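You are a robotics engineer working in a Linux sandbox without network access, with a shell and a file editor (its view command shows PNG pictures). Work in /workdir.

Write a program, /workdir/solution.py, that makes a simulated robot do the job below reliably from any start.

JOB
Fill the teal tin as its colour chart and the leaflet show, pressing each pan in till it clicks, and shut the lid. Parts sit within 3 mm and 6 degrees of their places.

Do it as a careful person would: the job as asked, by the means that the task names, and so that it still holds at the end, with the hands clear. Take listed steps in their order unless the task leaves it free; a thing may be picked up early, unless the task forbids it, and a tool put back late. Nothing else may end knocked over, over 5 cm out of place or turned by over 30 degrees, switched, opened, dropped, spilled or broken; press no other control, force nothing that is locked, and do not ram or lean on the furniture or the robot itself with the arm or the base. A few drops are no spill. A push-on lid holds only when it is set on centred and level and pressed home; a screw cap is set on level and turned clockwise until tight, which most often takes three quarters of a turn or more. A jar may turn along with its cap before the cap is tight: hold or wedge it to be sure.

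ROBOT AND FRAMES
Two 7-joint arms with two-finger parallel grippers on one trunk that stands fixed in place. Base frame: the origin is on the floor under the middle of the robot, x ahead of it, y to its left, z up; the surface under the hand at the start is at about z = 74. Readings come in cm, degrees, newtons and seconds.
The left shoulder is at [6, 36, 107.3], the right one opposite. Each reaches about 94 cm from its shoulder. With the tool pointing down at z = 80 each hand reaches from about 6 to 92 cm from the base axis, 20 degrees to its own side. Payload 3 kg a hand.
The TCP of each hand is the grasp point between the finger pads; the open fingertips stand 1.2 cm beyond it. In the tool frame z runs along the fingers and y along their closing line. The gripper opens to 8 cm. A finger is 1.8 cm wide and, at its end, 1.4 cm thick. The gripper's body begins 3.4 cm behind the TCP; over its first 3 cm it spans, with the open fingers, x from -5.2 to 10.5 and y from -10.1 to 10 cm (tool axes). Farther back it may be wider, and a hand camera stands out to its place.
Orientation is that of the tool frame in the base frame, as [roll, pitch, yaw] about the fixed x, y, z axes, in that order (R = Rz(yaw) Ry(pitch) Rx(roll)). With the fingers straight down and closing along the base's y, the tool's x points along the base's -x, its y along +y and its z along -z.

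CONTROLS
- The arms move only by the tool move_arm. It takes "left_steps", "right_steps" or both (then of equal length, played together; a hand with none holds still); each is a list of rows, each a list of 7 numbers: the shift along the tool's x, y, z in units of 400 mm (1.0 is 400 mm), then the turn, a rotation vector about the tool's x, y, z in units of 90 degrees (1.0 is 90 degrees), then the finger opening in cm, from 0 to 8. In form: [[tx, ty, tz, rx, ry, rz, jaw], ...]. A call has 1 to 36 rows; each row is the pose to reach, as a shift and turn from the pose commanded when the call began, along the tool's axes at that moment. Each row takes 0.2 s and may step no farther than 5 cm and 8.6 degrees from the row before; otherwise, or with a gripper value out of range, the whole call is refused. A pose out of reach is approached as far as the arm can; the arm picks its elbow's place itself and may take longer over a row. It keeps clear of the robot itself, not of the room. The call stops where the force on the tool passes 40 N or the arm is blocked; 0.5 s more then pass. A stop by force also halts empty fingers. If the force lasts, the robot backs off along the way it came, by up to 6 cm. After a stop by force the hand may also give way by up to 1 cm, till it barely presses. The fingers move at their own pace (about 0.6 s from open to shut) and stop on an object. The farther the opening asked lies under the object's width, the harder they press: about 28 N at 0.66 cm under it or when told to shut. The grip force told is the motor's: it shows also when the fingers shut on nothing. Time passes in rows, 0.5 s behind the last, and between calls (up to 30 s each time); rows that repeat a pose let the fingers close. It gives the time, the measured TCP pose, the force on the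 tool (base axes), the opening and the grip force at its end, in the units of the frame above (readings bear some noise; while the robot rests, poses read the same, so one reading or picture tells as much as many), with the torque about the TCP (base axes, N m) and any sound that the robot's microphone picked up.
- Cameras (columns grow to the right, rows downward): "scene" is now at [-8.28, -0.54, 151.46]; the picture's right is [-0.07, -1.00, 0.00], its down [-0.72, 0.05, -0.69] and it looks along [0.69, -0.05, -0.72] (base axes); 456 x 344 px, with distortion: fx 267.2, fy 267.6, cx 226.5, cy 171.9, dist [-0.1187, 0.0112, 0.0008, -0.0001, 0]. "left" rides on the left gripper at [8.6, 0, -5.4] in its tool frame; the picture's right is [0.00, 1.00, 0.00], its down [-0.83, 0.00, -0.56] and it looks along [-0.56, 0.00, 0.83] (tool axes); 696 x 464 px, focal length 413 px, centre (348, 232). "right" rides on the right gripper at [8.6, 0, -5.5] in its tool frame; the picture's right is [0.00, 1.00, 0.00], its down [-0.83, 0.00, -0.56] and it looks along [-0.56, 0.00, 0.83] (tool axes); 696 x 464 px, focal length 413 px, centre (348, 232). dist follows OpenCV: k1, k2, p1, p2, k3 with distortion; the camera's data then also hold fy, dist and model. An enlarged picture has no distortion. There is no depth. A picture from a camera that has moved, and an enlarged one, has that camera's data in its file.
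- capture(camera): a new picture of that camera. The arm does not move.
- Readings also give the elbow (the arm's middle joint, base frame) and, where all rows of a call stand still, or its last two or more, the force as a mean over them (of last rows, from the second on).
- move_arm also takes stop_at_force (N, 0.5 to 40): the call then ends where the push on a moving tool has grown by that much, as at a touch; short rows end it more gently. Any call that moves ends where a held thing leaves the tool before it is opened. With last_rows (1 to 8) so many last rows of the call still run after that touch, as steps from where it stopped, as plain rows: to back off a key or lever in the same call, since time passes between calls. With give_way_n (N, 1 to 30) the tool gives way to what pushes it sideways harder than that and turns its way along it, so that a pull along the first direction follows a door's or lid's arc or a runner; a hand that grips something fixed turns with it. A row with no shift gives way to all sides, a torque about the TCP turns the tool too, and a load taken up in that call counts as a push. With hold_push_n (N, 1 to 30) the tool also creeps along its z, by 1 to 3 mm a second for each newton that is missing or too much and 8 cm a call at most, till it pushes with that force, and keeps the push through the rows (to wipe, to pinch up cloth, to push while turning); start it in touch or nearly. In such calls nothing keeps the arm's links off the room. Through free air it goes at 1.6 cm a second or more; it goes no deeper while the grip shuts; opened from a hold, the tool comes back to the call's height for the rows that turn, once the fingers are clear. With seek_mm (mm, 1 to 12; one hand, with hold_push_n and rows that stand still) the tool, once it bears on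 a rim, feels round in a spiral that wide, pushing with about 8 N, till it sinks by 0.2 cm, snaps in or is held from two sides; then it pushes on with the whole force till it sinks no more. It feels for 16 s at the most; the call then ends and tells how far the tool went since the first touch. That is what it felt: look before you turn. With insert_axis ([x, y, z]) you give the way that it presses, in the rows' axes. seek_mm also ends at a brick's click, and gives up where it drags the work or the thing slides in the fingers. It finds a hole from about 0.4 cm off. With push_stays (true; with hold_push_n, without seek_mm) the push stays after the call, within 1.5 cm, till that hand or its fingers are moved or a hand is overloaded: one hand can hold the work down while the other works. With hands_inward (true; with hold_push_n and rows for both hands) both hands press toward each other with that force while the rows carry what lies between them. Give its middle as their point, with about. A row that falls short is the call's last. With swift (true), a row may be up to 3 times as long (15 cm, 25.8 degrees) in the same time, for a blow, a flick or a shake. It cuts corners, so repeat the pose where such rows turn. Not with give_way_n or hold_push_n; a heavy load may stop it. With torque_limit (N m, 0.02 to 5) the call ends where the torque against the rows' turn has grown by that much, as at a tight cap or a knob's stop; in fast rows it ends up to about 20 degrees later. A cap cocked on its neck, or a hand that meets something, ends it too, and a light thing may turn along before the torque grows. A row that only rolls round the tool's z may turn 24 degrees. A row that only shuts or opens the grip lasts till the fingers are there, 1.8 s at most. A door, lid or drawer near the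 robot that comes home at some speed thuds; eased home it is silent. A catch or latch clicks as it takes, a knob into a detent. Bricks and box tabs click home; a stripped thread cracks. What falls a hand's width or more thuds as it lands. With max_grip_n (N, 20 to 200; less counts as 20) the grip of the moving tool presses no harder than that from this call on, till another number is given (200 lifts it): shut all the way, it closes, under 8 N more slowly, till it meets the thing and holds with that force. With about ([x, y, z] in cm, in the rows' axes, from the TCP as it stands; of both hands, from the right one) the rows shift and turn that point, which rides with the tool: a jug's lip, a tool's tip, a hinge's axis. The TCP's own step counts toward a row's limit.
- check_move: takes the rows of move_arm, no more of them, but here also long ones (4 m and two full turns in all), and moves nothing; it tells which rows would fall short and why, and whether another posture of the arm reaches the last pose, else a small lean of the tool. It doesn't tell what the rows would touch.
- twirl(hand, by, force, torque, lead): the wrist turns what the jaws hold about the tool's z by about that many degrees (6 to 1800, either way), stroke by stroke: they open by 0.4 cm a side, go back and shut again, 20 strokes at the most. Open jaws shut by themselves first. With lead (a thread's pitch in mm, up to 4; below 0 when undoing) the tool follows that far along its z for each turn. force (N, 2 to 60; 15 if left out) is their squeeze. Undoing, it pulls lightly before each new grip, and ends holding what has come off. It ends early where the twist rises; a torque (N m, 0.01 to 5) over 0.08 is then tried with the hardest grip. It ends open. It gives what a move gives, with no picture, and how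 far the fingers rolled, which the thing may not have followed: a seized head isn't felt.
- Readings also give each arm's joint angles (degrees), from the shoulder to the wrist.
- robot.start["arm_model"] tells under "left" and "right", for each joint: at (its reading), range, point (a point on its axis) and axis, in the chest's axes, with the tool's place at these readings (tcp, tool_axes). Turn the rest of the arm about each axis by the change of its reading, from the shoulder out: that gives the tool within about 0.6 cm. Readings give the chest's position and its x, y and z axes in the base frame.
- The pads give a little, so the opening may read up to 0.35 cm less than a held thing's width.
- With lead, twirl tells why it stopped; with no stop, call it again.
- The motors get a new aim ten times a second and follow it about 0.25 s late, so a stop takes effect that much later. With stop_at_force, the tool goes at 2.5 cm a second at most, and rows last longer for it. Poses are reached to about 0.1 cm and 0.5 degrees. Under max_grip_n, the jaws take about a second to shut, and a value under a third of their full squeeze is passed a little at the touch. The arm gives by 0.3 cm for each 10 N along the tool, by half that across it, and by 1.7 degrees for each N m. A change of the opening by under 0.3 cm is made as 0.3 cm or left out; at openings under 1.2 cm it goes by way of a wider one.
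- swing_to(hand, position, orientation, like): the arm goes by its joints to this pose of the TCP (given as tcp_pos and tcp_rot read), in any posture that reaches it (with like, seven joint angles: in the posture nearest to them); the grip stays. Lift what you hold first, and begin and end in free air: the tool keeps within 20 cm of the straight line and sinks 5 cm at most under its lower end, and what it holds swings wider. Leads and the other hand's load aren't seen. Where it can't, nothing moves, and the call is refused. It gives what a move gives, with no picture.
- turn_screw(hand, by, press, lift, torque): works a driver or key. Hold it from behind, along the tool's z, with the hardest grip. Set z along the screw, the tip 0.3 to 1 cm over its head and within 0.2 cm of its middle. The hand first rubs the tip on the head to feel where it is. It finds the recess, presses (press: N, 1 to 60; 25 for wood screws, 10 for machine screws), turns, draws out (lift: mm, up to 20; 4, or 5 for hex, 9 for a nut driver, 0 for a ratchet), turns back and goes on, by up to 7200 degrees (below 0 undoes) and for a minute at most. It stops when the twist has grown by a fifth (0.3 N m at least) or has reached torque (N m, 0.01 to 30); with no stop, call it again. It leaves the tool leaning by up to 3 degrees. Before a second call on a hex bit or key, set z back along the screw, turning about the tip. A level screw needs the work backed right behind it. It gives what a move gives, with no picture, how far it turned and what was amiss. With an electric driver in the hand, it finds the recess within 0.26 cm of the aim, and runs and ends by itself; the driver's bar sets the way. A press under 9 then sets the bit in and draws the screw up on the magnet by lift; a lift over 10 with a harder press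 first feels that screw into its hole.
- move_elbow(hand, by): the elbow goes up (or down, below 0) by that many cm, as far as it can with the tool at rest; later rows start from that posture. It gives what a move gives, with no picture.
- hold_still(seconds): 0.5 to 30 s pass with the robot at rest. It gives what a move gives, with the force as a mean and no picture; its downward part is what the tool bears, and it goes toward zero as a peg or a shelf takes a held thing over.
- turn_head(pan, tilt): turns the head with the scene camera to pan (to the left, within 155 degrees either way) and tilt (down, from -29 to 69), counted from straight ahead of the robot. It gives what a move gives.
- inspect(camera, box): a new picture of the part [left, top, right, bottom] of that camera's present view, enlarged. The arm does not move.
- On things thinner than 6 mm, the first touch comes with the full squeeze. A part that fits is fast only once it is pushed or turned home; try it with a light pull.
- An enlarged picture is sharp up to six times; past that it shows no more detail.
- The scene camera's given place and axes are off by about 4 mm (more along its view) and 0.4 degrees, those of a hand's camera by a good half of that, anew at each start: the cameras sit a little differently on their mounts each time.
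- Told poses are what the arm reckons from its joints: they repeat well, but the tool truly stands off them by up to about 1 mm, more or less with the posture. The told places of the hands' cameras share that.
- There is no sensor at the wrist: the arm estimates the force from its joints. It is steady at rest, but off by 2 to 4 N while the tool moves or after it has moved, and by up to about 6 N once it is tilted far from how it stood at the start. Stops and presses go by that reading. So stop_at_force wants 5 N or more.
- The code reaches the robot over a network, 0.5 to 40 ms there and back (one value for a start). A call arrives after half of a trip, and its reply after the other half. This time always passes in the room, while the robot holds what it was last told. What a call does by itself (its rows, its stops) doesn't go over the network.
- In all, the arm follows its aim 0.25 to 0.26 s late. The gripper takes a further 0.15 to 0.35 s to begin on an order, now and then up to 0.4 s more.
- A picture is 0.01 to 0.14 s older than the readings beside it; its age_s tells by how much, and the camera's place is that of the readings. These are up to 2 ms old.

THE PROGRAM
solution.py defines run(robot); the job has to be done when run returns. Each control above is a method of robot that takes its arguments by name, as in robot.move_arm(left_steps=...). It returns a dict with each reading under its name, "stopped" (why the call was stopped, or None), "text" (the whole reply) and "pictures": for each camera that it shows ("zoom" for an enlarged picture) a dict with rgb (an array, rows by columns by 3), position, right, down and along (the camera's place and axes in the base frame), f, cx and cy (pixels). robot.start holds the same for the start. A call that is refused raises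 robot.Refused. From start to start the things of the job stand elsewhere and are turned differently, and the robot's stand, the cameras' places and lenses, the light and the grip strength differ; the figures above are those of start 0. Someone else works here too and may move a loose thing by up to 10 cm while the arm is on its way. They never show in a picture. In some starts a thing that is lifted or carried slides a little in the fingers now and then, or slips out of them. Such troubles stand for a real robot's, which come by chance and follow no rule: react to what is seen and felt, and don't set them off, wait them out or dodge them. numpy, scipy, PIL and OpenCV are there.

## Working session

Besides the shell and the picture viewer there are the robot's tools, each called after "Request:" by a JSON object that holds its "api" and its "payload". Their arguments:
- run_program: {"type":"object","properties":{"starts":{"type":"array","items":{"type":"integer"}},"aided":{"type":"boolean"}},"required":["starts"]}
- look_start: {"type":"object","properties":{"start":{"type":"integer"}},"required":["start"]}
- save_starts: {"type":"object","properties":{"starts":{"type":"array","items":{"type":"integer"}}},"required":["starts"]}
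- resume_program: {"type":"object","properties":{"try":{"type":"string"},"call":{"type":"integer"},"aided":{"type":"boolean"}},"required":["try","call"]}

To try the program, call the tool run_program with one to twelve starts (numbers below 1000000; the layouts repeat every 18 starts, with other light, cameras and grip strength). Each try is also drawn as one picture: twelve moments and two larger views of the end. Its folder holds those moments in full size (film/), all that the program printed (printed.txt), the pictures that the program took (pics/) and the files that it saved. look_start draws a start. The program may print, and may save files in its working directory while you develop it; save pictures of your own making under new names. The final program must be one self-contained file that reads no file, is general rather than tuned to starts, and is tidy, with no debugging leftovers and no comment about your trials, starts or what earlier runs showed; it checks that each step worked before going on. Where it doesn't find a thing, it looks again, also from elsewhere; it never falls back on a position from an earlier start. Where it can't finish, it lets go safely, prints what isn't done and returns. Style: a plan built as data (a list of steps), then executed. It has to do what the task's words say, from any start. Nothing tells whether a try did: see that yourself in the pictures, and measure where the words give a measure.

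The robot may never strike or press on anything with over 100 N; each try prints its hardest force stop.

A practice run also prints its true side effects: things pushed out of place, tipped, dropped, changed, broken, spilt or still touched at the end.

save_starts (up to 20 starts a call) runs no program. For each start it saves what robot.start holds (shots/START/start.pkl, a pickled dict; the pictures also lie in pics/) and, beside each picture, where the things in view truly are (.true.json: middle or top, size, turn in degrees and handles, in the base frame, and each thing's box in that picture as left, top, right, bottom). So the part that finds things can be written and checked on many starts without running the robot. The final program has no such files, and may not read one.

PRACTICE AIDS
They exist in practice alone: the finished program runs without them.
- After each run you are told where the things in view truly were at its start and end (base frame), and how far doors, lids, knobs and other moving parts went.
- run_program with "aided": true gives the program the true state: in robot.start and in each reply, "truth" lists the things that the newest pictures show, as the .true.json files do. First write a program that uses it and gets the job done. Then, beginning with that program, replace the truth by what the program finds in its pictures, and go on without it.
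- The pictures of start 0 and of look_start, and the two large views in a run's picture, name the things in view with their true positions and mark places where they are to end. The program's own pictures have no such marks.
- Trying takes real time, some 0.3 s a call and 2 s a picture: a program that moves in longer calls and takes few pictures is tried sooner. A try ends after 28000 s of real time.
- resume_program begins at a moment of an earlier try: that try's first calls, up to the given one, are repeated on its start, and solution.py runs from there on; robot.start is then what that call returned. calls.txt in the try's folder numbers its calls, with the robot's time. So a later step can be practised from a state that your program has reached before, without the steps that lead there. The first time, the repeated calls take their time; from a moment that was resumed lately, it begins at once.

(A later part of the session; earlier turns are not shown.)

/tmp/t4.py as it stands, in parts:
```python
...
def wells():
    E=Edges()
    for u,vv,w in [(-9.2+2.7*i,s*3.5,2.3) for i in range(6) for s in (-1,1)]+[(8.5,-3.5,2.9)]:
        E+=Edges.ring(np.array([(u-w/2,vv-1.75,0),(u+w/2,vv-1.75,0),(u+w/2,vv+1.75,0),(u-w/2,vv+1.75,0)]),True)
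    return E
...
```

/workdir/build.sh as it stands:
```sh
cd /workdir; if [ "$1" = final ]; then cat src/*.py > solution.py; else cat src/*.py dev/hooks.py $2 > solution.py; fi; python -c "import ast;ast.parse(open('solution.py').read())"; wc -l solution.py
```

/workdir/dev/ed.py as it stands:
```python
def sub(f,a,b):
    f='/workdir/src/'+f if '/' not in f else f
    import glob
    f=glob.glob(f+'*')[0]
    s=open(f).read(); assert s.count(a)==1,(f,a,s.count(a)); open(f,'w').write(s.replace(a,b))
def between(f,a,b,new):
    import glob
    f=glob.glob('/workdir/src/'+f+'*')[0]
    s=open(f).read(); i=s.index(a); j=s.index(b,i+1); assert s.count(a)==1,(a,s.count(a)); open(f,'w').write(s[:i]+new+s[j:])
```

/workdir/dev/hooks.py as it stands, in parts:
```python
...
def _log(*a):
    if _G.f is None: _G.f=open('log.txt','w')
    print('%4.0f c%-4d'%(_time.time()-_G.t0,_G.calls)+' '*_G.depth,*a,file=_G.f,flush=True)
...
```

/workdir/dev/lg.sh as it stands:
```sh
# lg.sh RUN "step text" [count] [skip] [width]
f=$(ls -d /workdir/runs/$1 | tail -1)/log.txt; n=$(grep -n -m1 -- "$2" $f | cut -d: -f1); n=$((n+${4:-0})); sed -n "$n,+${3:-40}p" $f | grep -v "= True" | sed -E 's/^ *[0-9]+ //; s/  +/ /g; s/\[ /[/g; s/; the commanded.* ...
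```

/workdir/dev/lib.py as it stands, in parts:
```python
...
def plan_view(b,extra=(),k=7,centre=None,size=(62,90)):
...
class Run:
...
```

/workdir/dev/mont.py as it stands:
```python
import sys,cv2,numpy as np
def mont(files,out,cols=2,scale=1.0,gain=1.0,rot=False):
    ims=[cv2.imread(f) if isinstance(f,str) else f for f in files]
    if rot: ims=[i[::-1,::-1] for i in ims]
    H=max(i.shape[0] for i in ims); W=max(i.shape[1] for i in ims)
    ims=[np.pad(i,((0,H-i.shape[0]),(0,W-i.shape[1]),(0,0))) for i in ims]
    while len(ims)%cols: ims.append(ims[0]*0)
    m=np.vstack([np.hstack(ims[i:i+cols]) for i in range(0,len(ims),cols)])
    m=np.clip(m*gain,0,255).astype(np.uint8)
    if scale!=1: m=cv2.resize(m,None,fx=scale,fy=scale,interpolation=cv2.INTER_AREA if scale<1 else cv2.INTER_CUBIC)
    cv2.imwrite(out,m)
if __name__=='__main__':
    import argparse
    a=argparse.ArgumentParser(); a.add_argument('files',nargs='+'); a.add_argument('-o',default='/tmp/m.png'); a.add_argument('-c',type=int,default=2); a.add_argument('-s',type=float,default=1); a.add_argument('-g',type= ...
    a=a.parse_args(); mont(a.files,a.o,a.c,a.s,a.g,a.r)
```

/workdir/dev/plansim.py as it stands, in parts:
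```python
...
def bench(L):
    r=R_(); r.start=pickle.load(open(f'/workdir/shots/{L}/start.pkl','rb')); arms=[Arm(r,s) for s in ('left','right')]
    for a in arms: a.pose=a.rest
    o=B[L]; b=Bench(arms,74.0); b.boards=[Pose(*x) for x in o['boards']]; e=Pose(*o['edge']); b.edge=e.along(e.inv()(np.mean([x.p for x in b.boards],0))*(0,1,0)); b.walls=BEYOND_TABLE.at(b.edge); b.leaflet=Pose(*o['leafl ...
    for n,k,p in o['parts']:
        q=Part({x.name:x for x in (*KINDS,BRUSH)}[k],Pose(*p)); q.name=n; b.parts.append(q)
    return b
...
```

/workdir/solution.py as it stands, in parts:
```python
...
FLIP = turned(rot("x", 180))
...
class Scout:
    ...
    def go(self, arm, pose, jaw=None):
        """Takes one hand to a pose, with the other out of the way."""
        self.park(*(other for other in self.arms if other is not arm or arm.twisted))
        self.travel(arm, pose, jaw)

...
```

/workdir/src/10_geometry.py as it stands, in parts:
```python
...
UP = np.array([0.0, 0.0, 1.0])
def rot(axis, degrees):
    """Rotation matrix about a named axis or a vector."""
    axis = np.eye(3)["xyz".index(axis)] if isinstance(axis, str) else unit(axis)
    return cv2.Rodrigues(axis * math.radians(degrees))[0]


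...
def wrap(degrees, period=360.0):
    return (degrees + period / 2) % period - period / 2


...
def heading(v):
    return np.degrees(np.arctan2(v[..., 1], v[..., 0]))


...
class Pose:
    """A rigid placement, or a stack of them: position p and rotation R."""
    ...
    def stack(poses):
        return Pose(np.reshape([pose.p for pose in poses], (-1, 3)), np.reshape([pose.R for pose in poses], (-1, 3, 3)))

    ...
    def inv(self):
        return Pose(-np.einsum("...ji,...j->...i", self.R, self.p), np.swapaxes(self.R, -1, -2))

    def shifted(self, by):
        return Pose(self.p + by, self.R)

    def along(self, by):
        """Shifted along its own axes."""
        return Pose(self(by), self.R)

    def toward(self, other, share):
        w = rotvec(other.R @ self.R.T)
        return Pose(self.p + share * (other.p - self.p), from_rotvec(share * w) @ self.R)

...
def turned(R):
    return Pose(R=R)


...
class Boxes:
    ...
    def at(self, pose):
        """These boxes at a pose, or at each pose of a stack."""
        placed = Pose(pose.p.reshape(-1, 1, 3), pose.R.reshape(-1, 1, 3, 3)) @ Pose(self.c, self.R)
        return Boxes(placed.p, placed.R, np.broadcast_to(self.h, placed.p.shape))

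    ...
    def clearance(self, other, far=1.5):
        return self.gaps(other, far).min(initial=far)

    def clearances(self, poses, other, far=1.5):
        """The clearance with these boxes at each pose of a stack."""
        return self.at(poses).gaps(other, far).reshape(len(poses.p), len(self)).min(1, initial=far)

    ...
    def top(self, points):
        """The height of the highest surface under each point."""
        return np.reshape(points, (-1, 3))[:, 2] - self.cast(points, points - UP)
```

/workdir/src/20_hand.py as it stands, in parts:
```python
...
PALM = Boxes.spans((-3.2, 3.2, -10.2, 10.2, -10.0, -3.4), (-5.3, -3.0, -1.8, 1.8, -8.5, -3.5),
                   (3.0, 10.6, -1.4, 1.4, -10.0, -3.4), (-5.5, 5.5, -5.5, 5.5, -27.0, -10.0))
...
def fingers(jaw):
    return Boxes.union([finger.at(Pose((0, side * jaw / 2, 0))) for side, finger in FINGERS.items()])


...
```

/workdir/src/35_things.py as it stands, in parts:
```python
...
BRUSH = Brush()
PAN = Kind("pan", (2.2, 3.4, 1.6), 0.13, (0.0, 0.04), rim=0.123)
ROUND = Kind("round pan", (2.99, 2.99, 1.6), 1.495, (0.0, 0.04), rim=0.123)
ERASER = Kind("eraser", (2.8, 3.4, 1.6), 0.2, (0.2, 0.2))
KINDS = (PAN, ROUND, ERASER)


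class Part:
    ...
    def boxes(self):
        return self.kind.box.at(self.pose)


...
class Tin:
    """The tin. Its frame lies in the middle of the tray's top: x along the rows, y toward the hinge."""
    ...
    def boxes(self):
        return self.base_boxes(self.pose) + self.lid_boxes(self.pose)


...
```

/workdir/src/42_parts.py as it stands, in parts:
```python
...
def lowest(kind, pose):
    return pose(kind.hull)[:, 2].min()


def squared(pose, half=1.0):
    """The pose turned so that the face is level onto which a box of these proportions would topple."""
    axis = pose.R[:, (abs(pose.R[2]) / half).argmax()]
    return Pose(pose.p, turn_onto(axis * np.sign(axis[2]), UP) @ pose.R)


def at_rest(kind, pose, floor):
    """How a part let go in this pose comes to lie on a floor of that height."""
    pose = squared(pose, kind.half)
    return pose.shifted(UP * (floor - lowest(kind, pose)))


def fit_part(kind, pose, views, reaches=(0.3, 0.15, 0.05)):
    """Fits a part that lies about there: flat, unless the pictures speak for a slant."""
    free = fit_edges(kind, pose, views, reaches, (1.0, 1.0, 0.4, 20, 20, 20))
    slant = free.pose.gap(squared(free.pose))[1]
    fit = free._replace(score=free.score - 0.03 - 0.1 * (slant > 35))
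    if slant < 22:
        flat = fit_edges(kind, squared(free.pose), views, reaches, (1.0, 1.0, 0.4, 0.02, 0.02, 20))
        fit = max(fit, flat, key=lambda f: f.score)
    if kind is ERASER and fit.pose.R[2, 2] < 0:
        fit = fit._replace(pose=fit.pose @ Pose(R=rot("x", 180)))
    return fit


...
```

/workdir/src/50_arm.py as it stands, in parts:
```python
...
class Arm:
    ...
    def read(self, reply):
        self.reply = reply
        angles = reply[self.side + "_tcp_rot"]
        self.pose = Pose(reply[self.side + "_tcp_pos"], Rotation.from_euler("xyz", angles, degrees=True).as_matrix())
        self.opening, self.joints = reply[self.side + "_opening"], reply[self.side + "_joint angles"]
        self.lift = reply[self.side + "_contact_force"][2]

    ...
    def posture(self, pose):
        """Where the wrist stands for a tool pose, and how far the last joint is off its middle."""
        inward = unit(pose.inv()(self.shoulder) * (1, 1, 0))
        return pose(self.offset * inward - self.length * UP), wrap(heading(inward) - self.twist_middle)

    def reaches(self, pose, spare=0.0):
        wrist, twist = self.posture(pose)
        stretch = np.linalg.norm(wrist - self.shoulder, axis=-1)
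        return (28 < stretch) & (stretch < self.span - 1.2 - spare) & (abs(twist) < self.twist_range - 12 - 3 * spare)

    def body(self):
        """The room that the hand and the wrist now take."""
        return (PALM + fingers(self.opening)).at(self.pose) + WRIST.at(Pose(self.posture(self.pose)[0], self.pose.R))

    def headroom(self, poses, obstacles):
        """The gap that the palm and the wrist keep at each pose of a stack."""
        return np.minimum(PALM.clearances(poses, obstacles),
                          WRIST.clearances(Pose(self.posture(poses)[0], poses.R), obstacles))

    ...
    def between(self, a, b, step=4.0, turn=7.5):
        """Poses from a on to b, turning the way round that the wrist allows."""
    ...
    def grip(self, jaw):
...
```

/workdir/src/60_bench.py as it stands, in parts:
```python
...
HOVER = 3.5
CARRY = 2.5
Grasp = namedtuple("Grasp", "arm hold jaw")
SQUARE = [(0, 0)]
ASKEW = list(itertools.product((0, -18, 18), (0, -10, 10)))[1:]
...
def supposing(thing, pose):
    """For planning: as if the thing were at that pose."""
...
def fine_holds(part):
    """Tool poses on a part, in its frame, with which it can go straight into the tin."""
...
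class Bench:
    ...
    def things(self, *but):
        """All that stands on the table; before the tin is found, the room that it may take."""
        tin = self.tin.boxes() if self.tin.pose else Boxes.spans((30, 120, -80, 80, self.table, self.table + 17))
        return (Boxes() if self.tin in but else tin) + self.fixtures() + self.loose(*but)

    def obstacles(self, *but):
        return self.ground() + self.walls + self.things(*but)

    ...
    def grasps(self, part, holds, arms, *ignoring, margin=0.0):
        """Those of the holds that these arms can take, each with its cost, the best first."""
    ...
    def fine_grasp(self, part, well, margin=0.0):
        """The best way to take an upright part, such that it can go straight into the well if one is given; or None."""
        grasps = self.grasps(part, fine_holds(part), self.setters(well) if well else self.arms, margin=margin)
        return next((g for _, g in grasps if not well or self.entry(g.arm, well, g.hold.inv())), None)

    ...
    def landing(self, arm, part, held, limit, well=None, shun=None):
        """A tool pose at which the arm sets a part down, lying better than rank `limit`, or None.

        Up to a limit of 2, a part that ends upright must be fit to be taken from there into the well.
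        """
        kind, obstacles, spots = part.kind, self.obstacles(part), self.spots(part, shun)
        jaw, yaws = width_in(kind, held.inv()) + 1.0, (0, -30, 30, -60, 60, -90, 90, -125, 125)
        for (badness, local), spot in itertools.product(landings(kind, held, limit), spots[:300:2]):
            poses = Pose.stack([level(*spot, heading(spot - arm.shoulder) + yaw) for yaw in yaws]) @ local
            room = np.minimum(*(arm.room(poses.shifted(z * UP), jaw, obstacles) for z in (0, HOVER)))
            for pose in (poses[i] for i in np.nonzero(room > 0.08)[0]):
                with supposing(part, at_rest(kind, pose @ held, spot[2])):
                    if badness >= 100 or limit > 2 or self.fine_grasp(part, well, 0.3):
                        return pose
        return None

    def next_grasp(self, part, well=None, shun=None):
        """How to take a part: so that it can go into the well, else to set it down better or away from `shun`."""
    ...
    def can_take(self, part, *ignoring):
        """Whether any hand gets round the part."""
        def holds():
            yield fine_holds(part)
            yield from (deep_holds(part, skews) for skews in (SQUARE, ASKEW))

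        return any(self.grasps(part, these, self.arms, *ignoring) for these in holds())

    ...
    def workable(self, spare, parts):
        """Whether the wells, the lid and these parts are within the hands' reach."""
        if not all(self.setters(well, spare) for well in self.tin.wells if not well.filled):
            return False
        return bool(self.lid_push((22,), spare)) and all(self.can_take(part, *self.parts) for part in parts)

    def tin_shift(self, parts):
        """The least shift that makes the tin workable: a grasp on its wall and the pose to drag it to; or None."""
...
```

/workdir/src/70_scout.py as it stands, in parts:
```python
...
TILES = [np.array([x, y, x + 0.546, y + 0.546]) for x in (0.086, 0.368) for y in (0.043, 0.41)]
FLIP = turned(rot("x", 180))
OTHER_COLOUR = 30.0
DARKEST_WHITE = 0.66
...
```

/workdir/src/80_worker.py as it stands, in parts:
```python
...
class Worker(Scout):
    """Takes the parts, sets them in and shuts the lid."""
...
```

```bash
cd /workdir && (timeout -s INT 100 python -m cProfile -s cumtime dev/flipsim.py 2 5 v > /tmp/p2.txt 2>&1 &); timeout -s INT 150 python -m cProfile -s cumtime dev/flipsim.py 1 13 v > /tmp/p1.txt 2>&1; grep -v "^$" /tmp/p1.txt | sed -n 12,45p | cut -c1-150;  grep -v "^$" /tmp/p2.txt | sed -n 1,30p | cut -c1-150; tail -30 /tmp/p2.txt | cut -c1-150
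```

```text
8 14 brush up out [13.8  6.9 -0.3] !!NONE 10.9s
         172051770 function calls (170282158 primitive calls) in 149.899 seconds
   Ordered by: cumulative time
   ncalls  tottime  percall  cumtime  percall filename:lineno(function)
    525/1    0.008    0.000  149.955  149.955 {built-in method builtins.exec}
        1    0.010    0.010  149.955  149.955 flipsim.py:1(<module>)
       30    0.002    0.000   99.005    3.300 60_bench.py:245(next_grasp)
       36    0.093    0.003   94.680    2.630 60_bench.py:229(landing)
     4109    0.043    0.000   91.340    0.022 60_bench.py:209(fine_grasp)
     5250    1.495    0.000   85.464    0.016 60_bench.py:164(grasps)
    98566    0.982    0.000   79.633    0.001 50_arm.py:70(room)
   453850    1.170    0.000   78.132    0.000 10_geometry.py:161(clearances)
873256/508903    0.637    0.000   67.322    0.000 {built-in method builtins.any}
   456876   17.490    0.000   63.386    0.000 10_geometry.py:146(gaps)
   122208    0.337    0.000   47.011    0.000 50_arm.py:65(headroom)
1728110/1249843    0.686    0.000   43.648    0.000 {built-in method builtins.sorted}
      366    0.007    0.000   43.257    0.118 60_bench.py:310(workable)
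     5886    0.050    0.000   41.383    0.007 60_bench.py:203(setters)
        7    0.053    0.008   40.903    5.843 60_bench.py:316(tin_shift)
     6083    0.009    0.000   39.332    0.006 60_bench.py:200(nearest_first)
    11998    1.280    0.000   39.218    0.003 60_bench.py:182(entry)
    23712    0.062    0.000   39.157    0.002 60_bench.py:207(<genexpr>)
     1651    0.004    0.000   36.066    0.022 {built-in method builtins.all}
   295696    0.461    0.000   32.533    0.000 50_arm.py:74(<genexpr>)
      696    0.005    0.000   27.594    0.040 60_bench.py:268(can_take)
     1810    0.011    0.000   27.578    0.015 60_bench.py:274(<genexpr>)
   567500    9.071    0.000   26.210    0.000 numeric.py:1556(cross)
      655    0.003    0.000   24.217    0.037 60_bench.py:314(<genexpr>)
   758717    2.470    0.000   20.528    0.000 10_geometry.py:130(at)
  1702500    4.184    0.000   15.411    0.000 numeric.py:1482(moveaxis)
   296754    2.149    0.000   10.830    0.000 50_arm.py:51(posture)
  4338527   10.608    0.000   10.608    0.000 {method 'reduce' of 'numpy.ufunc' objects}
     2130    0.006    0.000   10.526    0.005 60_bench.py:312(<genexpr>)
  1085242    3.364    0.000   10.310    0.000 10_geometry.py:21(unit)
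15 4 pan down out [ 7.  12.6  0. ] !!NONE 11.8s
5 13 round pan down out [  3.9 -18.8   0.6]  R23>110 R11>36 R0 20.8s
15 2 pan up out [12.8 -4.6  0. ]  R23> R0 4.7s
         110714434 function calls (109513757 primitive calls) in 99.916 seconds
   Ordered by: cumulative time
   ncalls  tottime  percall  cumtime  percall filename:lineno(function)
    525/1    0.009    0.000   99.958   99.958 {built-in method builtins.exec}
        1    0.003    0.003   99.958   99.958 flipsim.py:1(<module>)
        7    0.001    0.000   62.053    8.865 60_bench.py:245(next_grasp)
        8    0.052    0.006   60.491    7.561 60_bench.py:229(landing)
     2665    0.027    0.000   58.821    0.022 60_bench.py:209(fine_grasp)
     3285    0.898    0.000   57.707    0.018 60_bench.py:164(grasps)
    62270    0.609    0.000   54.838    0.001 50_arm.py:70(room)
   287170    0.712    0.000   54.092    0.000 10_geometry.py:161(clearances)
560219/319357    0.411    0.000   49.768    0.000 {built-in method builtins.any}
   288580   11.973    0.000   44.613    0.000 10_geometry.py:146(gaps)
        4    0.060    0.015   33.070    8.268 60_bench.py:316(tin_shift)
    76267    0.212    0.000   32.328    0.000 50_arm.py:65(headroom)
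      403    0.004    0.000   32.146    0.080 60_bench.py:310(workable)
     5656    0.041    0.000   31.453    0.006 60_bench.py:203(setters)
1134092/766234    0.443    0.000   31.263    0.000 {built-in method builtins.sorted}
      748    0.003    0.000   30.434    0.041 {built-in method builtins.all}
     5717    0.006    0.000   29.810    0.005 60_bench.py:200(nearest_first)
    22666    0.047    0.000   29.676    0.001 60_bench.py:207(<genexpr>)
    11366    0.962    0.000   29.578    0.003 60_bench.py:182(entry)
   186810    0.300    0.000   22.023    0.000 50_arm.py:74(<genexpr>)
      367    0.003    0.000   19.739    0.054 60_bench.py:268(can_take)
      979    0.006    0.000   19.731    0.020 60_bench.py:274(<genexpr>)
      367    0.002    0.000   18.408    0.050 60_bench.py:314(<genexpr>)
   371094    6.351    0.000   17.534    0.000 numeric.py:1556(cross)
        1    0.000    0.000    0.000    0.000 _base.py:55(InvalidStateError)
        1    0.000    0.000    0.000    0.000 case.py:34(_ShouldStop)
        1    0.000    0.000    0.000    0.000 shutil.py:87(_GiveupOnFastCopy)
        1    0.000    0.000    0.000    0.000 __init__.py:134(Float)
        1    0.000    0.000    0.000    0.000 __init__.py:138(String)
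        1    0.000    0.000    0.000    0.000 __init__.py:174(Prim)
        1    0.000    0.000    0.000    0.000 __init__.py:178(Any)
        1    0.000    0.000    0.000    0.000 __init__.py:180(c_ulong)
        1    0.000    0.000    0.000    0.000 __init__.py:154(Size)
        1    0.000    0.000    0.000    0.000 __init__.py:201(c_double)
        1    0.000    0.000    0.000    0.000 __init__.py:226(c_ubyte)
        1    0.000    0.000    0.000    0.000 __init__.py:254(c_bool)
        1    0.000    0.000    0.000    0.000 _nbit_base.py:71(_96Bit)
        1    0.000    0.000    0.000    0.000 case.py:39(_UnexpectedSuccess)
        1    0.000    0.000    0.000    0.000 shutil.py:77(ExecError)
        1    0.000    0.000    0.000    0.000 __init__.py:150(Point3f)
        1    0.000    0.000    0.000    0.000 __init__.py:238(c_char)
        1    0.000    0.000    0.000    0.000 _nbit_base.py:76(_64Bit)
        1    0.000    0.000    0.000    0.000 pickle.py:84(UnpicklingError)
        1    0.000    0.000    0.000    0.000 shutil.py:80(ReadError)
        1    0.000    0.000    0.000    0.000 _nbit_base.py:86(_16Bit)
        1    0.000    0.000    0.000    0.000 contextlib.py:361(__enter__)
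        1    0.000    0.000    0.000    0.000 _nbit_base.py:81(_32Bit)
        1    0.000    0.000    0.000    0.000 __init__.py:205(c_longdouble)
        1    0.000    0.000    0.000    0.000 _nbit_base.py:91(_8Bit)
        1    0.000    0.000    0.000    0.000 _functools.py:99(wrapper)
        1    0.000    0.000    0.000    0.000 random.py:915(seed)
        1    0.000    0.000    0.000    0.000 _functools.py:83(<lambda>)
```

```bash
cd /workdir && cat > /tmp/e10.py <<'E'
exec(open('/workdir/dev/ed.py').read())
sub('70','FLIP = turned(rot("x", 180))\n','')
sub('35','KINDS = (PAN, ROUND, ERASER)\n','KINDS = (PAN, ROUND, ERASER)\nFLIP = turned(rot("x", 180))\n')
sub('42','''def at_rest(kind, pose, floor):
    """How a part let go in this pose comes to lie on a floor of that height."""
    pose = squared(pose, kind.half)
''','''def top_up(kind, pose):
    """The eraser is alike on both faces: the upper one counts as its top."""
    return pose @ FLIP if kind is ERASER and pose.R[2, 2] < 0 else pose


def at_rest(kind, pose, floor):
    """How a part let go in this pose comes to lie on a floor of that height."""
    pose = top_up(kind, squared(pose, kind.half))
''')
sub('42','''    if kind is ERASER and fit.pose.R[2, 2] < 0:
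        fit = fit._replace(pose=fit.pose @ Pose(R=rot("x", 180)))
    return fit
''','''    return fit._replace(pose=top_up(kind, fit.pose))
''')
E
python /tmp/e10.py; grep -n 'rot("x", 180)' src/*.py; (timeout 300 python dev/flipsim.py 2 70 v > /tmp/f2.txt 2>&1 &) ; timeout 300 python dev/flipsim.py 1 70 v > /tmp/f1.txt 2>&1; sleep 10; wc -l /tmp/f1.txt /tmp/f2.txt;  cat /tmp/f1.txt /tmp/f2.txt | cut -c1-130 | awk '/NONE|ANY|^\(/ || $NF+0>15' | awk 'NR<=130'
```

```text
src/35_things.py:86:FLIP = turned(rot("x", 180))
src/42_parts.py:50:        sight = turn_onto(-UP, ahead) @ rot("x", 180)
src/42_parts.py:69:    flat = [(Pose((0, 0, -z), rot("x", 180)), kind.half[:2])]
  89 /tmp/f1.txt
  61 /tmp/f2.txt
 150 total
5 8 pan end out [ -8.6 -24.1   1.5]  R23>25 R0 15.1s
8 14 brush up out [13.8  6.9 -0.3] !!NONE 6.8s
11 14 brush up out [-1.1 11.4 -0.3] !!NONE 11.7s
6 14 brush up out [26.6  2.2  0.3] !!NONE 7.0s
5 6 pan up tin [ 1.3 -5.   0.8]  R0 15.2s
6 14 brush up out [ 5.8 14.2 -0.3] !!NONE 8.4s
5 14 brush up out [  2.  -17.1   0.3]  R0 15.6s
15 11 pan end out [ 15.7 -10.5   1.5] ANY>88ANY>90 L9>43 R0 3.8s
5 5 pan down out [ 1.7 28.4  0.6]  L23>116 L11>37 R0 16.8s
14 9 pan end out [-12.6   9.7   0.9] ANY>90 L43>28 L0 1.4s
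5 7 pan down out [ 4.3 15.3  0. ] !!NONE 48.4s
15 14 brush up out [-18.8 -14.1  -0.3] !!NONE 9.1s
('brush', 'up', 'out', False) 5
('brush', 'up', 'out', True) 2
('eraser', 'down', 'out', True) 1
('eraser', 'end', 'out', True) 1
('eraser', 'side', 'out', True) 2
('eraser', 'up', 'out', True) 2
('pan', 'down', 'out', False) 1
('pan', 'down', 'out', True) 15
('pan', 'down', 'tin', True) 4
('pan', 'end', 'out', True) 6
('pan', 'end', 'tin', True) 4
('pan', 'side', 'out', True) 7
('pan', 'side', 'tin', True) 1
('pan', 'up', 'out', True) 6
('pan', 'up', 'tin', True) 3
('round pan', 'down', 'out', True) 5
('round pan', 'end', 'out', True) 2
('round pan', 'side', 'out', True) 2
('round pan', 'up', 'out', True) 1
15 4 pan down out [ 7.  12.6  0. ] !!NONE 8.2s
5 10 pan down out [-0.8 15.1  0. ] !!NONE 45.0s
17 14 brush up out [ 7.  15.4 -0.3] !!NONE 11.8s
5 9 pan side out [-0.1 17.7  0.3] !!NONE 46.7s
14 14 brush up out [25.1  1.   0.3] !!NONE 18.8s
5 12 eraser down out [  4.3 -24.6   0.6]  R0>179 R0 16.1s
10 14 brush up out [23.5 12.9 -0.3] !!NONE 13.5s
3 11 pan side tin [8.2 3.9 1.1] ANY>89 L23>25 L0 1.1s
```

```bash
cd /workdir && cat > /tmp/tb.py <<'E'
exec(open('/workdir/dev/plansim.py').read().split("if __name__")[0])
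rng=np.random.default_rng(5); imgs=[]
for L in (6,14,10,15,0,9):
    b=bench(L)
    free=[p for p in b.parts if b.can_take(p,b.tin,*b.parts)]
    if not b.workable(0.5,free): b.tin.pose=b.tin_shift(free)[1]
    for n,w in list(zip(names,b.tin.wells))[:14]: b.parts.remove([p for p in b.parts if n in p.name][0]); w.filled=True
    w=b.tin.cradle; p=b.parts[0]; src=p.pose.p
    for t in range(8):
      while 1:
        s=rng.uniform(); xy=src*(1-s)+b.tin.pose.p*s+rng.normal(0,3,3); pose=Pose((*xy[:2],80),rot('z',rng.uniform(0,360))@rot('y',90))
        ground=b.ground()+Tin.DECK.at(b.tin.pose); tops=ground.top(pose(p.kind.hull))
        if np.ptp(tops)>0.1 or b.edge.inv()(pose.p)[0]<2: continue
        p.pose=pose.shifted(UP*(tops[0]+0.0-lowest(p.kind,pose)))
        if p.boxes().clearance(b.things(p))>0: break
      t0=time.time(); g=b.next_grasp(p,w); n=len(b.grasps(p,fine_holds(p),b.arms))
      print(L,b.tin.pose.inv()(p.pose.p).round(1),round(wrap(heading(p.pose.R[:,2])-b.tin.pose.yaw)),n,bool(b.fine_grasp(p,w)),bool(g),round(time.time()-t0,1),flush=True)
      if not g: imgs.append(plan_view(b,k=5))
if imgs: cv2.imwrite('/tmp/brush1.png',np.vstack([np.hstack((imgs+[imgs[0]*0]*6)[i:i+3]) for i in (0,3)]))
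E
python /tmp/tb.py
```

```text
6 [13.6  0.7 -0.3] -83 0 False False 0.1
6 [25.3 10.   0.3] 33 12 True True 0.0
6 [21.   5.6  0.3] -55 6 True True 0.0
6 [21.8  1.4  0.3] 129 6 False False 6.5
6 [22.6  6.8  0.3] 4 12 True True 0.0
6 [23.6  8.4  0.3] -157 12 True True 0.0
6 [20.8  3.6  0.3] 59 12 True True 0.1
6 [22.9  8.2  0.3] -17 6 True True 0.0
14 [28.4  2.   0.3] 90 12 True True 0.1
14 [12.9  3.5 -0.3] 91 0 False False 0.1
14 [25.  13.5 -0.3] -3 12 True True 0.1
14 [17.2  2.   0.3] -106 12 True True 0.1
14 [23.8 11.8 -0.3] 12 0 False False 0.1
14 [14.1 10.6 -0.3] -170 0 False False 0.1
14 [26.7  2.4  0.3] -70 6 True True 0.1
14 [14.9  5.5 -0.3] -92 0 False False 0.1
10 [19.2  1.7  0.3] 119 12 True True 0.1
10 [23.2  1.8  0.3] 154 6 False False 16.2
10 [22.   0.6  0.3] -102 12 True True 0.1
10 [12.7  3.6 -0.3] -94 0 False False 0.1
10 [16.8 -1.4  0.3] 105 12 True True 0.1
10 [22.7  3.9  0.3] 33 12 True True 0.1
10 [15.4  8.4 -0.3] 67 0 False False 0.1
10 [14.9  0.5  0.3] 96 19 True True 0.1
15 [-24.1  -2.    0.3] -13 12 True True 0.0
15 [-25.9  -3.1   0.3] -21 12 True True 0.0
15 [-12.5  -1.8  -0.3] 93 0 False False 0.1
15 [-13.6  -2.   -0.3] 88 0 False False 0.1
15 [-20.1  -1.7   0.3] -82 8 True True 0.0
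15 [-24.8  -6.9   0.3] 153 0 False False 0.1
15 [-17.3  -1.7   0.3] 80 12 True True 0.0
15 [-24.6  -5.9   0.3] 147 4 True True 0.0
0 [26.5  4.1  0.3] 15 12 True True 0.1
0 [20.2  0.4  0.3] 110 6 False False 5.4
0 [22.3  1.1  0.3] -37 6 True True 0.1
0 [24.2  2.9  0.3] 163 12 True True 0.1
0 [25.4  4.   0.3] 163 12 True True 0.1
0 [15.   4.2 -0.3] -112 0 False False 0.1
0 [12.2  2.9 -0.3] 91 0 False False 0.1
0 [24.8  3.6  0.3] 23 12 True True 0.1
9 [23.6  4.4  0.3] 2 12 True True 0.1
9 [19.7 13.4 -0.3] 26 4 True True 0.1
9 [19.7  9.7 -0.3] 32 0 False False 0.1
9 [23.7  2.5  0.3] -30 6 True True 0.0
9 [22.7  5.3  0.3] -6 12 True True 0.1
9 [19.   7.3 -0.3] 35 0 False False 0.1
9 [23.4 -1.8  0.3] 129 6 False False 8.8
9 [25.7 -0.3  0.3] -13 12 True True 0.1
```

View /tmp/brush1.png

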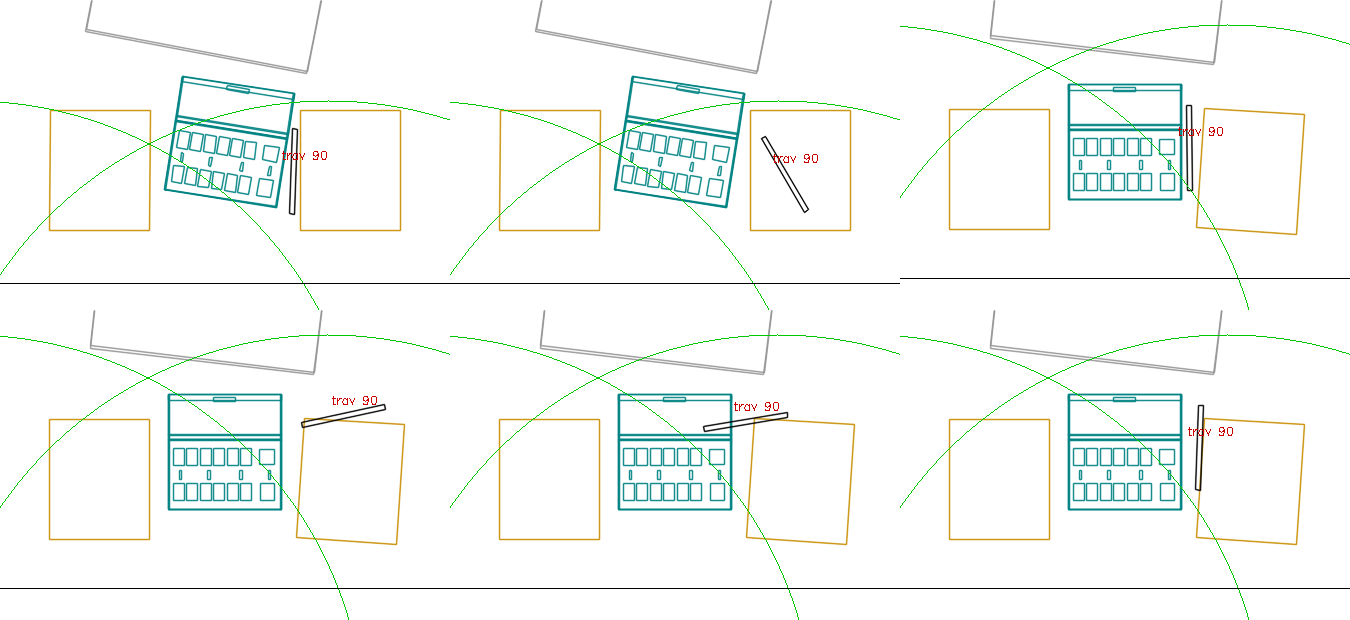

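```bash
cd /workdir && cat > /tmp/e11.py <<'E'
exec(open('/workdir/dev/ed.py').read())
sub('60','''                with supposing(part, at_rest(kind, pose @ held, spot[2])):
                    if badness >= 100 or limit > 2 or self.fine_grasp(part, well, 0.3):
''','''                with supposing(part, at_rest(kind, pose @ held, spot[2] + SCATTER)):
                    if badness >= 100 or limit > 2 or self.fine_grasp(part, well, SCATTER):
''')
sub('60','CARRY = 2.5\n','CARRY = 2.5\nSCATTER = 0.3\n')
E
python /tmp/e11.py; python /tmp/tb.py | awk '$0 ~ /False/' | grep -v " 0 False"; cat dev/misaim.py; cat > dev/drops.py <<'E'


# ======== development: drop some parts on the way
_gi=Worker.go_in_from_front; _drop={'n':0}
def _gi2(self,arm,pose):
    _drop['n']+=1
    if _drop['n'] in (2,5,9,13,17,19) or (self.load.part.kind is BRUSH and not _drop.get('b')):
        _drop['b']=self.load.part.kind is BRUSH
        rng=np.random.default_rng(_drop['n']+int(abs(self.tin.pose.p[0])*10))
        mid=arm.pose.toward(pose,rng.uniform(0.0,0.5)); mid=Pose((*mid.p[:2],self.bench.table+rng.uniform(8,13)),arm.pose.R@rot('y',rng.uniform(-20,20))@rot('x',rng.uniform(-20,20)))
        with suppress(Trouble):
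            self.go(arm,mid); _log('DEVDROP',self.load.part.kind.name,arm.pose.p)
            arm.grip(arm.opening+1.0); arm.grip(0)
    return _gi(self,arm,pose)
Worker.go_in_from_front=_gi2
E
sh build.sh
```

```text
6 [21.8  1.4  0.3] 129 6 False True 0.1
10 [23.2  1.8  0.3] 154 6 False True 0.1
0 [20.2  0.4  0.3] 110 6 False True 0.1
9 [23.4 -1.8  0.3] 129 6 False True 0.1

# ---- deliberate mis-aim of first releases
_rng=np.random.default_rng(int(abs(_time.time()))%1000); _seen=set(); _trim=Arm.trim
def _trim2(self,point,goal,within):
    w=[w for w in _G.worker.tin.wells if not w.filled][0]
    if w.name not in _seen and w.kind is not BRUSH:
        _seen.add(w.name); a=_rng.uniform(0,360); off=_rng.uniform(0.14,0.3)*rot('z',a)[:,0]
        _log('MISAIM',off@_G.worker.tin.pose.R); goal=goal+off; _G.high=True
    return _trim(self,point,goal,within)
Arm.trim=_trim2
_en=Bench.entry
def _en2(self,arm,well,held,spare=0.5):
    well.let_go=(0.62,1.15); return _en(self,arm,well,held,spare)
Bench.entry=_en2
2320 solution.py
```

Request:
{"api": "run_program", "payload": {"starts": [57,64,38]}}

```text
start 57: the program ran to its end; ended at 585 s after 417 calls; force stops 0; side effects: none; picture: runs/022_start57/film.png
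truly, at the start (base frame, cm): teal tin middle [64.2, -17.1, 74.8], turned 96.0 degrees; white eraser middle [58.8, -44.8, 75.4], turned 88.0 degrees; travel brush middle [70.6, -40.5, 76.2], turned -90.0 degrees; large green pan middle [53.0, 16.5, 75.4], turned 38.0 degrees; large red pan middle [62.3, -1.4, 75.2], turned -96.0 degrees; large grey pan middle [51.9, -2.2, 75.1], turned 37.0 degrees; large blue pan middle [63.2, 16.1, 75.4], turned -82.0 degrees; large yellow pan middle [55.0, 10.3, 75.4], turned 138.0 degrees; large brown pan middle [69.9, 3.1, 75.4], turned -137.0 degrees; large pink pan middle [72.6, 21.7, 75.1], turned -94.0 degrees; large black pan middle [71.3, 9.6, 75.4], turned -87.0 degrees; large teal pan middle [69.6, -1.9, 75.1], turned -71.0 degrees; large purple pan middle [52.0, -32.9, 75.4], turned -172.0 degrees; large beige pan middle [66.8, -45.1, 75.4], turned 37.0 degrees; large orange pan middle [54.8, -51.8, 74.8], turned -86.0 degrees; round gold pan middle [59.8, -33.4, 75.4], turned 14.0 degrees
truly, at the end (base frame, cm): teal tin middle [66.0, -17.2, 74.8], turned 97.0 degrees; white eraser middle [58.8, -44.8, 75.4], turned 88.0 degrees; travel brush middle [70.6, -40.5, 76.2], turned -90.0 degrees; large green pan middle [53.0, 16.5, 75.4], turned 38.0 degrees; large red pan middle [62.9, -21.4, 75.1], turned -83.0 degrees; large grey pan middle [51.9, -2.2, 75.1], turned 37.0 degrees; large blue pan middle [63.2, 16.1, 75.4], turned -82.0 degrees; large yellow pan middle [63.6, -26.7, 75.1], turned 97.0 degrees; large brown pan middle [69.9, 3.1, 75.4], turned -137.0 degrees; large pink pan middle [62.6, -18.7, 75.1], turned -84.0 degrees; large black pan middle [71.3, 9.6, 75.4], turned -87.0 degrees; large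 teal pan middle [69.6, -1.9, 75.1], turned -71.0 degrees; large purple pan middle [52.0, -32.9, 75.4], turned -172.0 degrees; large beige pan middle [66.8, -45.1, 75.4], turned 37.0 degrees; large orange pan middle [63.2, -24.0, 75.1], turned 97.0 degrees; round gold pan middle [59.8, -33.4, 75.4], turned 14.0 degrees
set in the back row, pan 1: the right hand was stopped in row 3 (right hand): the held thing left the tool
set in the back row, pan 1: the pan is not where it was
set in the back row, pan 1: the left hand was stopped in row 8 (left hand): the held thing left the tool
set in the back row, pan 1: the right hand was stopped in row 4 (right hand): the held thing left the tool
set in the back row, pan 5: the right hand finds no free way
set in the back row, pan 5: the right hand finds no free way
set in the back row, pan 5: the right hand finds no free way
set in the back row, pan 5: the right hand finds no free way
set in the back row, pan 5: the right hand finds no free way
set in the back row, pan 5: the right hand finds no free way
set in the back row, pan 5: the right hand finds no free way
set in the back row, pan 5: the right hand finds no free way
set in the back row, pan 5: the right hand finds no free way
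set in the back row, pan 5: the right hand finds no free way
Not done: set in the back row, pan 5; press in the back row, pan 5; set in the back row, pan 6; press in the back row, pan 6; set in the front row, pan 1; press in the front row, pan 1; set in the front row, pan 2; press in the front row, pan 2; set in the front row, pan 3; press in the front row, pan 3; set in the front row, pan 4; press in the front row, pan 4; set in the front row, pan 5; press in the front row, pan 5; set in the front row, pan 6; press in the front row, pan 6; set in the eraser; set in the round pan; press in the round pan; set in the brush; find the filled tin; lower the lid; press the lid shut
calls 417 real 290 s

start 64: the program ran to its end; ended at 778 s after 604 calls; force stops 0; side effects: none; picture: runs/022_start64/film.png
truly, at the start (base frame, cm): teal tin middle [70.0, -6.5, 74.8], turned -97.0 degrees; white eraser middle [63.8, -35.5, 75.4], turned -150.0 degrees; travel brush middle [75.6, -30.5, 76.2], turned -90.0 degrees; large green pan middle [60.0, 9.7, 75.4], turned -12.0 degrees; large red pan middle [65.6, 16.6, 75.4], turned -95.0 degrees; large grey pan middle [56.0, 12.5, 75.4], turned 174.0 degrees; large blue pan middle [56.0, 26.0, 75.4], turned 64.0 degrees; large yellow pan middle [69.1, 21.5, 75.4], turned -134.0 degrees; large brown pan middle [66.3, 12.9, 75.4], turned -86.0 degrees; large pink pan middle [75.0, 23.2, 75.4], turned 6.0 degrees; large black pan middle [67.8, 8.5, 75.2], turned 69.0 degrees; large teal pan middle [76.7, 15.1, 75.4], turned 33.0 degrees; large purple pan middle [70.5, -26.1, 75.4], turned 130.0 degrees; large beige pan middle [69.1, -34.0, 75.4], turned 106.0 degrees; large orange pan middle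 [54.1, -39.3, 75.4], turned 48.0 degrees; round gold pan middle [63.3, -25.6, 75.4], turned 24.0 degrees
truly, at the end (base frame, cm): teal tin middle [70.9, -6.2, 74.8], turned -98.0 degrees; white eraser middle [66.3, -14.2, 75.1], turned 82.0 degrees; travel brush middle [71.0, -6.1, 75.5], turned -98.0 degrees; large green pan middle [68.4, 0.7, 75.1], turned 82.0 degrees; large red pan middle [74.9, -2.9, 75.1], turned -97.0 degrees; large grey pan middle [67.2, -7.3, 75.1], turned 81.0 degrees; large blue pan middle [73.8, -11.0, 75.1], turned 82.0 degrees; large yellow pan middle [75.7, 2.4, 75.1], turned -98.0 degrees; large brown pan middle [67.6, -4.7, 75.1], turned -98.0 degrees; large pink pan middle [74.5, -5.6, 75.1], turned -98.0 degrees; large black pan middle [66.9, -10.0, 75.1], turned -98.0 degrees; large teal pan middle [68.7, 3.4, 75.1], turned 82.0 degrees; large purple pan middle [74.2, -8.3, 75.1], turned 82.0 degrees; large beige pan middle [68.0, -2.0, 75.1], turned 82.0 degrees; large orange pan middle [75.3, -0.3, 75.1], turned 82.0 degrees; round gold pan middle [73.2, -15.1, 75.1], turned -9.0 degrees
set in the back row, pan 6: the left hand was stopped in row 13 (left hand): the held thing left the tool
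set in the front row, pan 6: the pan is not where it was
The tin is filled and shut.
calls 604 real 360 s

start 38: the program ran to its end; ended at 978 s after 690 calls; force stops 0; side effects: none; picture: runs/022_start38/film.png
truly, at the start (base frame, cm): teal tin middle [78.9, -17.7, 74.8], turned 163.0 degrees; white eraser middle [76.0, -51.2, 75.2], turned 37.0 degrees; travel brush middle [85.6, -40.5, 76.2], turned -90.0 degrees; large green pan middle [68.3, 16.1, 75.4], turned -86.0 degrees; large red pan middle [66.1, 9.9, 75.4], turned 174.0 degrees; large grey pan middle [84.2, -1.2, 75.2], turned 95.0 degrees; large blue pan middle [78.9, 18.9, 75.4], turned 16.0 degrees; large yellow pan middle [73.8, 19.3, 75.4], turned -163.0 degrees; large brown pan middle [76.3, 2.9, 75.4], turned -86.0 degrees; large pink pan middle [84.4, 19.8, 75.3], turned -118.0 degrees; large black pan middle [83.1, 8.0, 75.4], turned 151.0 degrees; large teal pan middle [80.3, 13.9, 75.4], turned -99.0 degrees; large purple pan middle [70.1, -45.9, 75.4], turned -128.0 degrees; large beige pan middle [81.1, -36.2, 75.4], turned 75.0 degrees; large orange pan middle [67.7, -51.5, 75.2], turned -145.0 degrees; round gold pan middle [70.6, -40.3, 75.4], turned -67.0 degrees
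truly, at the end (base frame, cm): teal tin middle [69.4, -15.6, 74.8], turned -176.0 degrees; white eraser middle [60.7, -12.8, 75.1], turned -176.0 degrees; travel brush middle [69.4, -15.5, 75.5], turned -176.0 degrees; large green pan middle [75.6, -11.7, 75.1], turned 4.0 degrees; large red pan middle [73.4, -18.8, 75.1], turned 4.0 degrees; large grey pan middle [67.6, -12.2, 75.1], turned -176.0 degrees; large blue pan middle [65.4, -19.4, 75.1], turned -176.0 degrees; large yellow pan middle [78.8, -18.4, 75.1], turned 4.0 degrees; large brown pan middle [70.3, -12.0, 75.1], turned 4.0 degrees; large pink pan middle [70.7, -19.0, 75.1], turned -176.0 degrees; large black pan middle [64.9, -12.4, 75.1], turned -176.0 degrees; large teal pan middle [78.3, -11.5, 75.1], turned 4.0 degrees; large purple pan middle [68.0, -19.2, 75.1], turned -176.0 degrees; large beige pan middle [72.9, -11.8, 75.1], turned -176.0 degrees; large orange pan middle [76.1, -18.6, 75.1], turned -176.0 degrees; round gold pan middle [61.2, -19.7, 75.1], turned 111.0 degrees
The tin is filled and shut.
calls 690 real 421 s
```

```bash
cd /workdir && sh dev/lg.sh '022_start57' 'STEP set in the back row, pan 5' 60 0 230
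```

```text
c373 #### STEP set in the back row, pan 5
c373 fill back row, pan 5
c373 take pan([52.11 -32.98 75.36] y7.9 t0.0)[0.4 0.23 0.61] G(right ([-0.64 -0. 0.95] y-0.0 t34.0) 4.7)
c373 !! take the right hand finds no free way
c373 !! fill the right hand finds no free way
c373 recover
c374 . r 5 [62.55 -18.57 82.54] [180. -0.3 6.6] F [0. 0. -1.] o 0.0
c374 fill back row, pan 5
c374 take pan([52.11 -32.98 75.36] y7.9 t0.0)[0.4 0.23 0.61] G(right ([-0.64 -0. 0.95] y-0.0 t34.0) 4.7)
c374 !! take the right hand finds no free way
c374 !! fill the right hand finds no free way
c374 recover
c374 fill back row, pan 5
c374 take pan([52.11 -32.98 75.36] y7.9 t0.0)[0.4 0.23 0.61] G(right ([-0.64 -0. 0.95] y-0.0 t34.0) 4.7)
c374 !! take the right hand finds no free way
c374 !! fill the right hand finds no free way
c374 recover
c375 . r 17 [61.46 -19.02 107.34] [-179.9 0.1 -59.8] F [2. 0. -0.] o 0.0
c376 . r 15 [59.51 -19.5 107.28] [-179.8 0.2 -162.6] F [2. 0. 0.] o 0.0
c377 . r swing_to [37.99 -40. 107.31] [179.9 0. -179.8] F [2. 0. 1.] o 0.0
c377 locate_tin
c378 . r 13 [67.83 -16.74 99.59] [-179.8 -29.5 -162.8] F [0. 1. -1.] o 7.95
c380 locate_tin p380 ([66.09 -17.26 74.75] y96.7 t0.3) s0.96 n2648) d [-0.02 0.01 -0.03] 0.3
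c380 fill back row, pan 5
c380 take pan([52.11 -32.98 75.36] y7.9 t0.0)[0.4 0.23 0.61] G(right ([-0.64 -0. 0.95] y-0.0 t34.0) 4.7)
c380 !! take the right hand finds no free way
c380 !! fill the right hand finds no free way
c380 recover
c381 . r 8 [59.38 -19.4 107.33] [179.9 0.2 -162.6] F [0. 2. -1.] o 7.95
c382 . r swing_to [37.97 -39.98 107.31] [-179.9 0. 179.9] F [1. 0. -0.] o 7.95
c382 locate_tin
c383 . r 13 [67.86 -16.66 99.65] [179.9 -29.4 -162.6] F [2. 0. -2.] o 7.95
c385 locate_tin p385 ([66.09 -17.28 74.76] y96.8 t0.3) s0.97 n2648) d [-0.01 -0. 0.01] 0.3
c385 fill back row, pan 5
c385 take pan([52.11 -32.98 75.36] y7.9 t0.0)[0.4 0.23 0.61] G(right ([-0.64 -0. 0.95] y-0.0 t34.0) 4.7)
c385 !! take the right hand finds no free way
c385 !! fill the right hand finds no free way
c385 recover
c386 . r 8 [59.42 -19.29 107.31] [-179.8 0.1 -162.5] F [1. 2. -1.] o 7.95
c387 . r swing_to [37.98 -40. 107.35] [-180. 0. -179.9] F [0. 1. -1.] o 7.95
c387 locate_tin
c388 . r 13 [67.93 -16.81 99.56] [-179.9 -29.2 -162.8] F [1. 1. -2.] o 7.95
c390 locate_tin p390 ([66.07 -17.28 74.75] y96.7 t0.3) s0.97 n2648) d [-0.03 -0.01 -0.03] 0.3
c390 fill back row, pan 5
c390 take pan([52.11 -32.98 75.36] y7.9 t0.0)[0.4 0.23 0.61] G(right ([-0.64 -0. 0.95] y-0.0 t34.0) 4.7)
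c390 !! take the right hand finds no free way
c390 !! fill the right hand finds no free way
c390 recover
c391 . r 8 [59.53 -19.4 107.39] [179.9 -0.1 -162.7] F [1. 0. -2.] o 7.95
c392 . r swing_to [37.98 -40.07 107.3 ] [179.9 0. -179.8] F [-0. 2. -2.] o 7.95
c392 locate_tin
c393 . r 13 [67.9 -16.76 99.56] [-180. -29.4 -162.9] F [1. 0. -3.] o 7.95
c395 locate_tin p395 ([66.06 -17.27 74.74] y96.8 t0.3) s0.97 n2648) d [-0.02 -0. -0.03] 0.3
c395 fill back row, pan 5
c395 take pan([52.11 -32.98 75.36] y7.9 t0.0)[0.4 0.23 0.61] G(right ([-0.64 -0. 0.95] y-0.0 t34.0) 4.7)
c395 !! take the right hand finds no free way
c395 !! fill the right hand finds no free way
c395 recover
c396 . r 8 [59.5 -19.42 107.3 ] [-179.9 0.1 -162.8] F [2. 2. -1.] o 7.95
c397 . r swing_to [38.01 -39.98 107.29] [179.9 0.1 -179.9] F [2. 1. -0.] o 7.95
c397 locate_tin
```

```bash
cd /workdir && cat > /tmp/t57c.py <<'E'
exec(open('/workdir/dev/lib.py').read())
r=Run('022_start57'); b=r.bench('end'); w=b.tin.wells[4]
p=min(b.parts,key=lambda p:np.linalg.norm(p.pose.p-(52.11,-32.98,75.36)))
g=b.next_grasp(p,w); arm=g.arm; goal=(p.pose@g.hold).along((0,0,-HOVER)); print(goal.p,goal.R,arm.posture(goal),np.linalg.norm(arm.posture(goal)[0]-arm.shoulder),arm.pose.p)
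obst=b.obstacles()+b.arms[0].body()
G=Pose.stack([goal]); print('headroom',arm.headroom(G,obst),'fingers',fingers(g.jaw).clearances(G,obst),fingers(8).clearances(G,obst), 'start',arm.headroom(Pose.stack([arm.pose]),obst))
for op in (0,8):
  arm.opening=op; riding=fingers(op)+fingers(g.jaw)
  for rise in (0,2,4.5,8,12,17,23):
    for sl in (0,1):
        b_=goal.shifted((goal.R[:,2]/goal.R[2,2] if sl else UP)*rise)
        P=Pose.stack(arm.between(b_,goal,step=1.5))
        print(op,rise,sl,arm.reaches(P,-0.8).all(),arm.headroom(P,obst).min().round(2),riding.clearances(P,obst).min().round(2),np.linalg.norm(arm.posture(b_)[0]-arm.shoulder).round(1))
cv2.imwrite('/tmp/pv57.png',plan_view(b,[(PALM+fingers(g.jaw)).at(goal)]))
E
python /tmp/t57c.py
```

```text
[ 49.535 -33.337  79.212] [[ 0.821  0.137  0.554]
 [ 0.113 -0.991  0.076]
 [ 0.559  0.    -0.829]] (array([ 30.744, -34.501,  91.506]), np.float64(144.33325029301557)) 29.372815332350715 [ 37.99 -40.02 107.29]
headroom [1.234] fingers [1.5] [1.5] start [1.5]
0 0 0 True 1.23 1.5 29.4
0 0 1 True 1.23 1.5 29.4
0 2 0 True 1.23 1.5 28.3
0 2 1 True 1.23 1.5 27.2
0 4.5 0 False 1.23 1.5 27.2
0 4.5 1 False 1.23 1.5 24.5
0 8 0 False 1.23 1.01 26.0
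0 8 1 False 1.23 1.5 20.9
0 12 0 False 1.23 0.79 25.0
0 12 1 False 1.23 1.5 17.1
0 17 0 False 1.23 0.78 24.8
0 17 1 False 1.23 1.5 13.4
0 23 0 False 1.23 0.72 25.8
0 23 1 False 1.23 1.5 11.8
8 0 0 True 1.23 1.5 29.4
8 0 1 True 1.23 1.5 29.4
8 2 0 True 1.23 1.5 28.3
8 2 1 True 1.23 1.5 27.2
8 4.5 0 False 1.23 1.5 27.2
8 4.5 1 False 1.23 1.5 24.5
8 8 0 False 1.23 1.01 26.0
8 8 1 False 1.23 1.5 20.9
8 12 0 False 1.23 0.79 25.0
8 12 1 False 1.23 1.5 17.1
8 17 0 False 1.23 0.78 24.8
8 17 1 False 1.23 1.5 13.4
8 23 0 False 1.23 0.72 25.8
8 23 1 False 1.23 1.5 11.8
```

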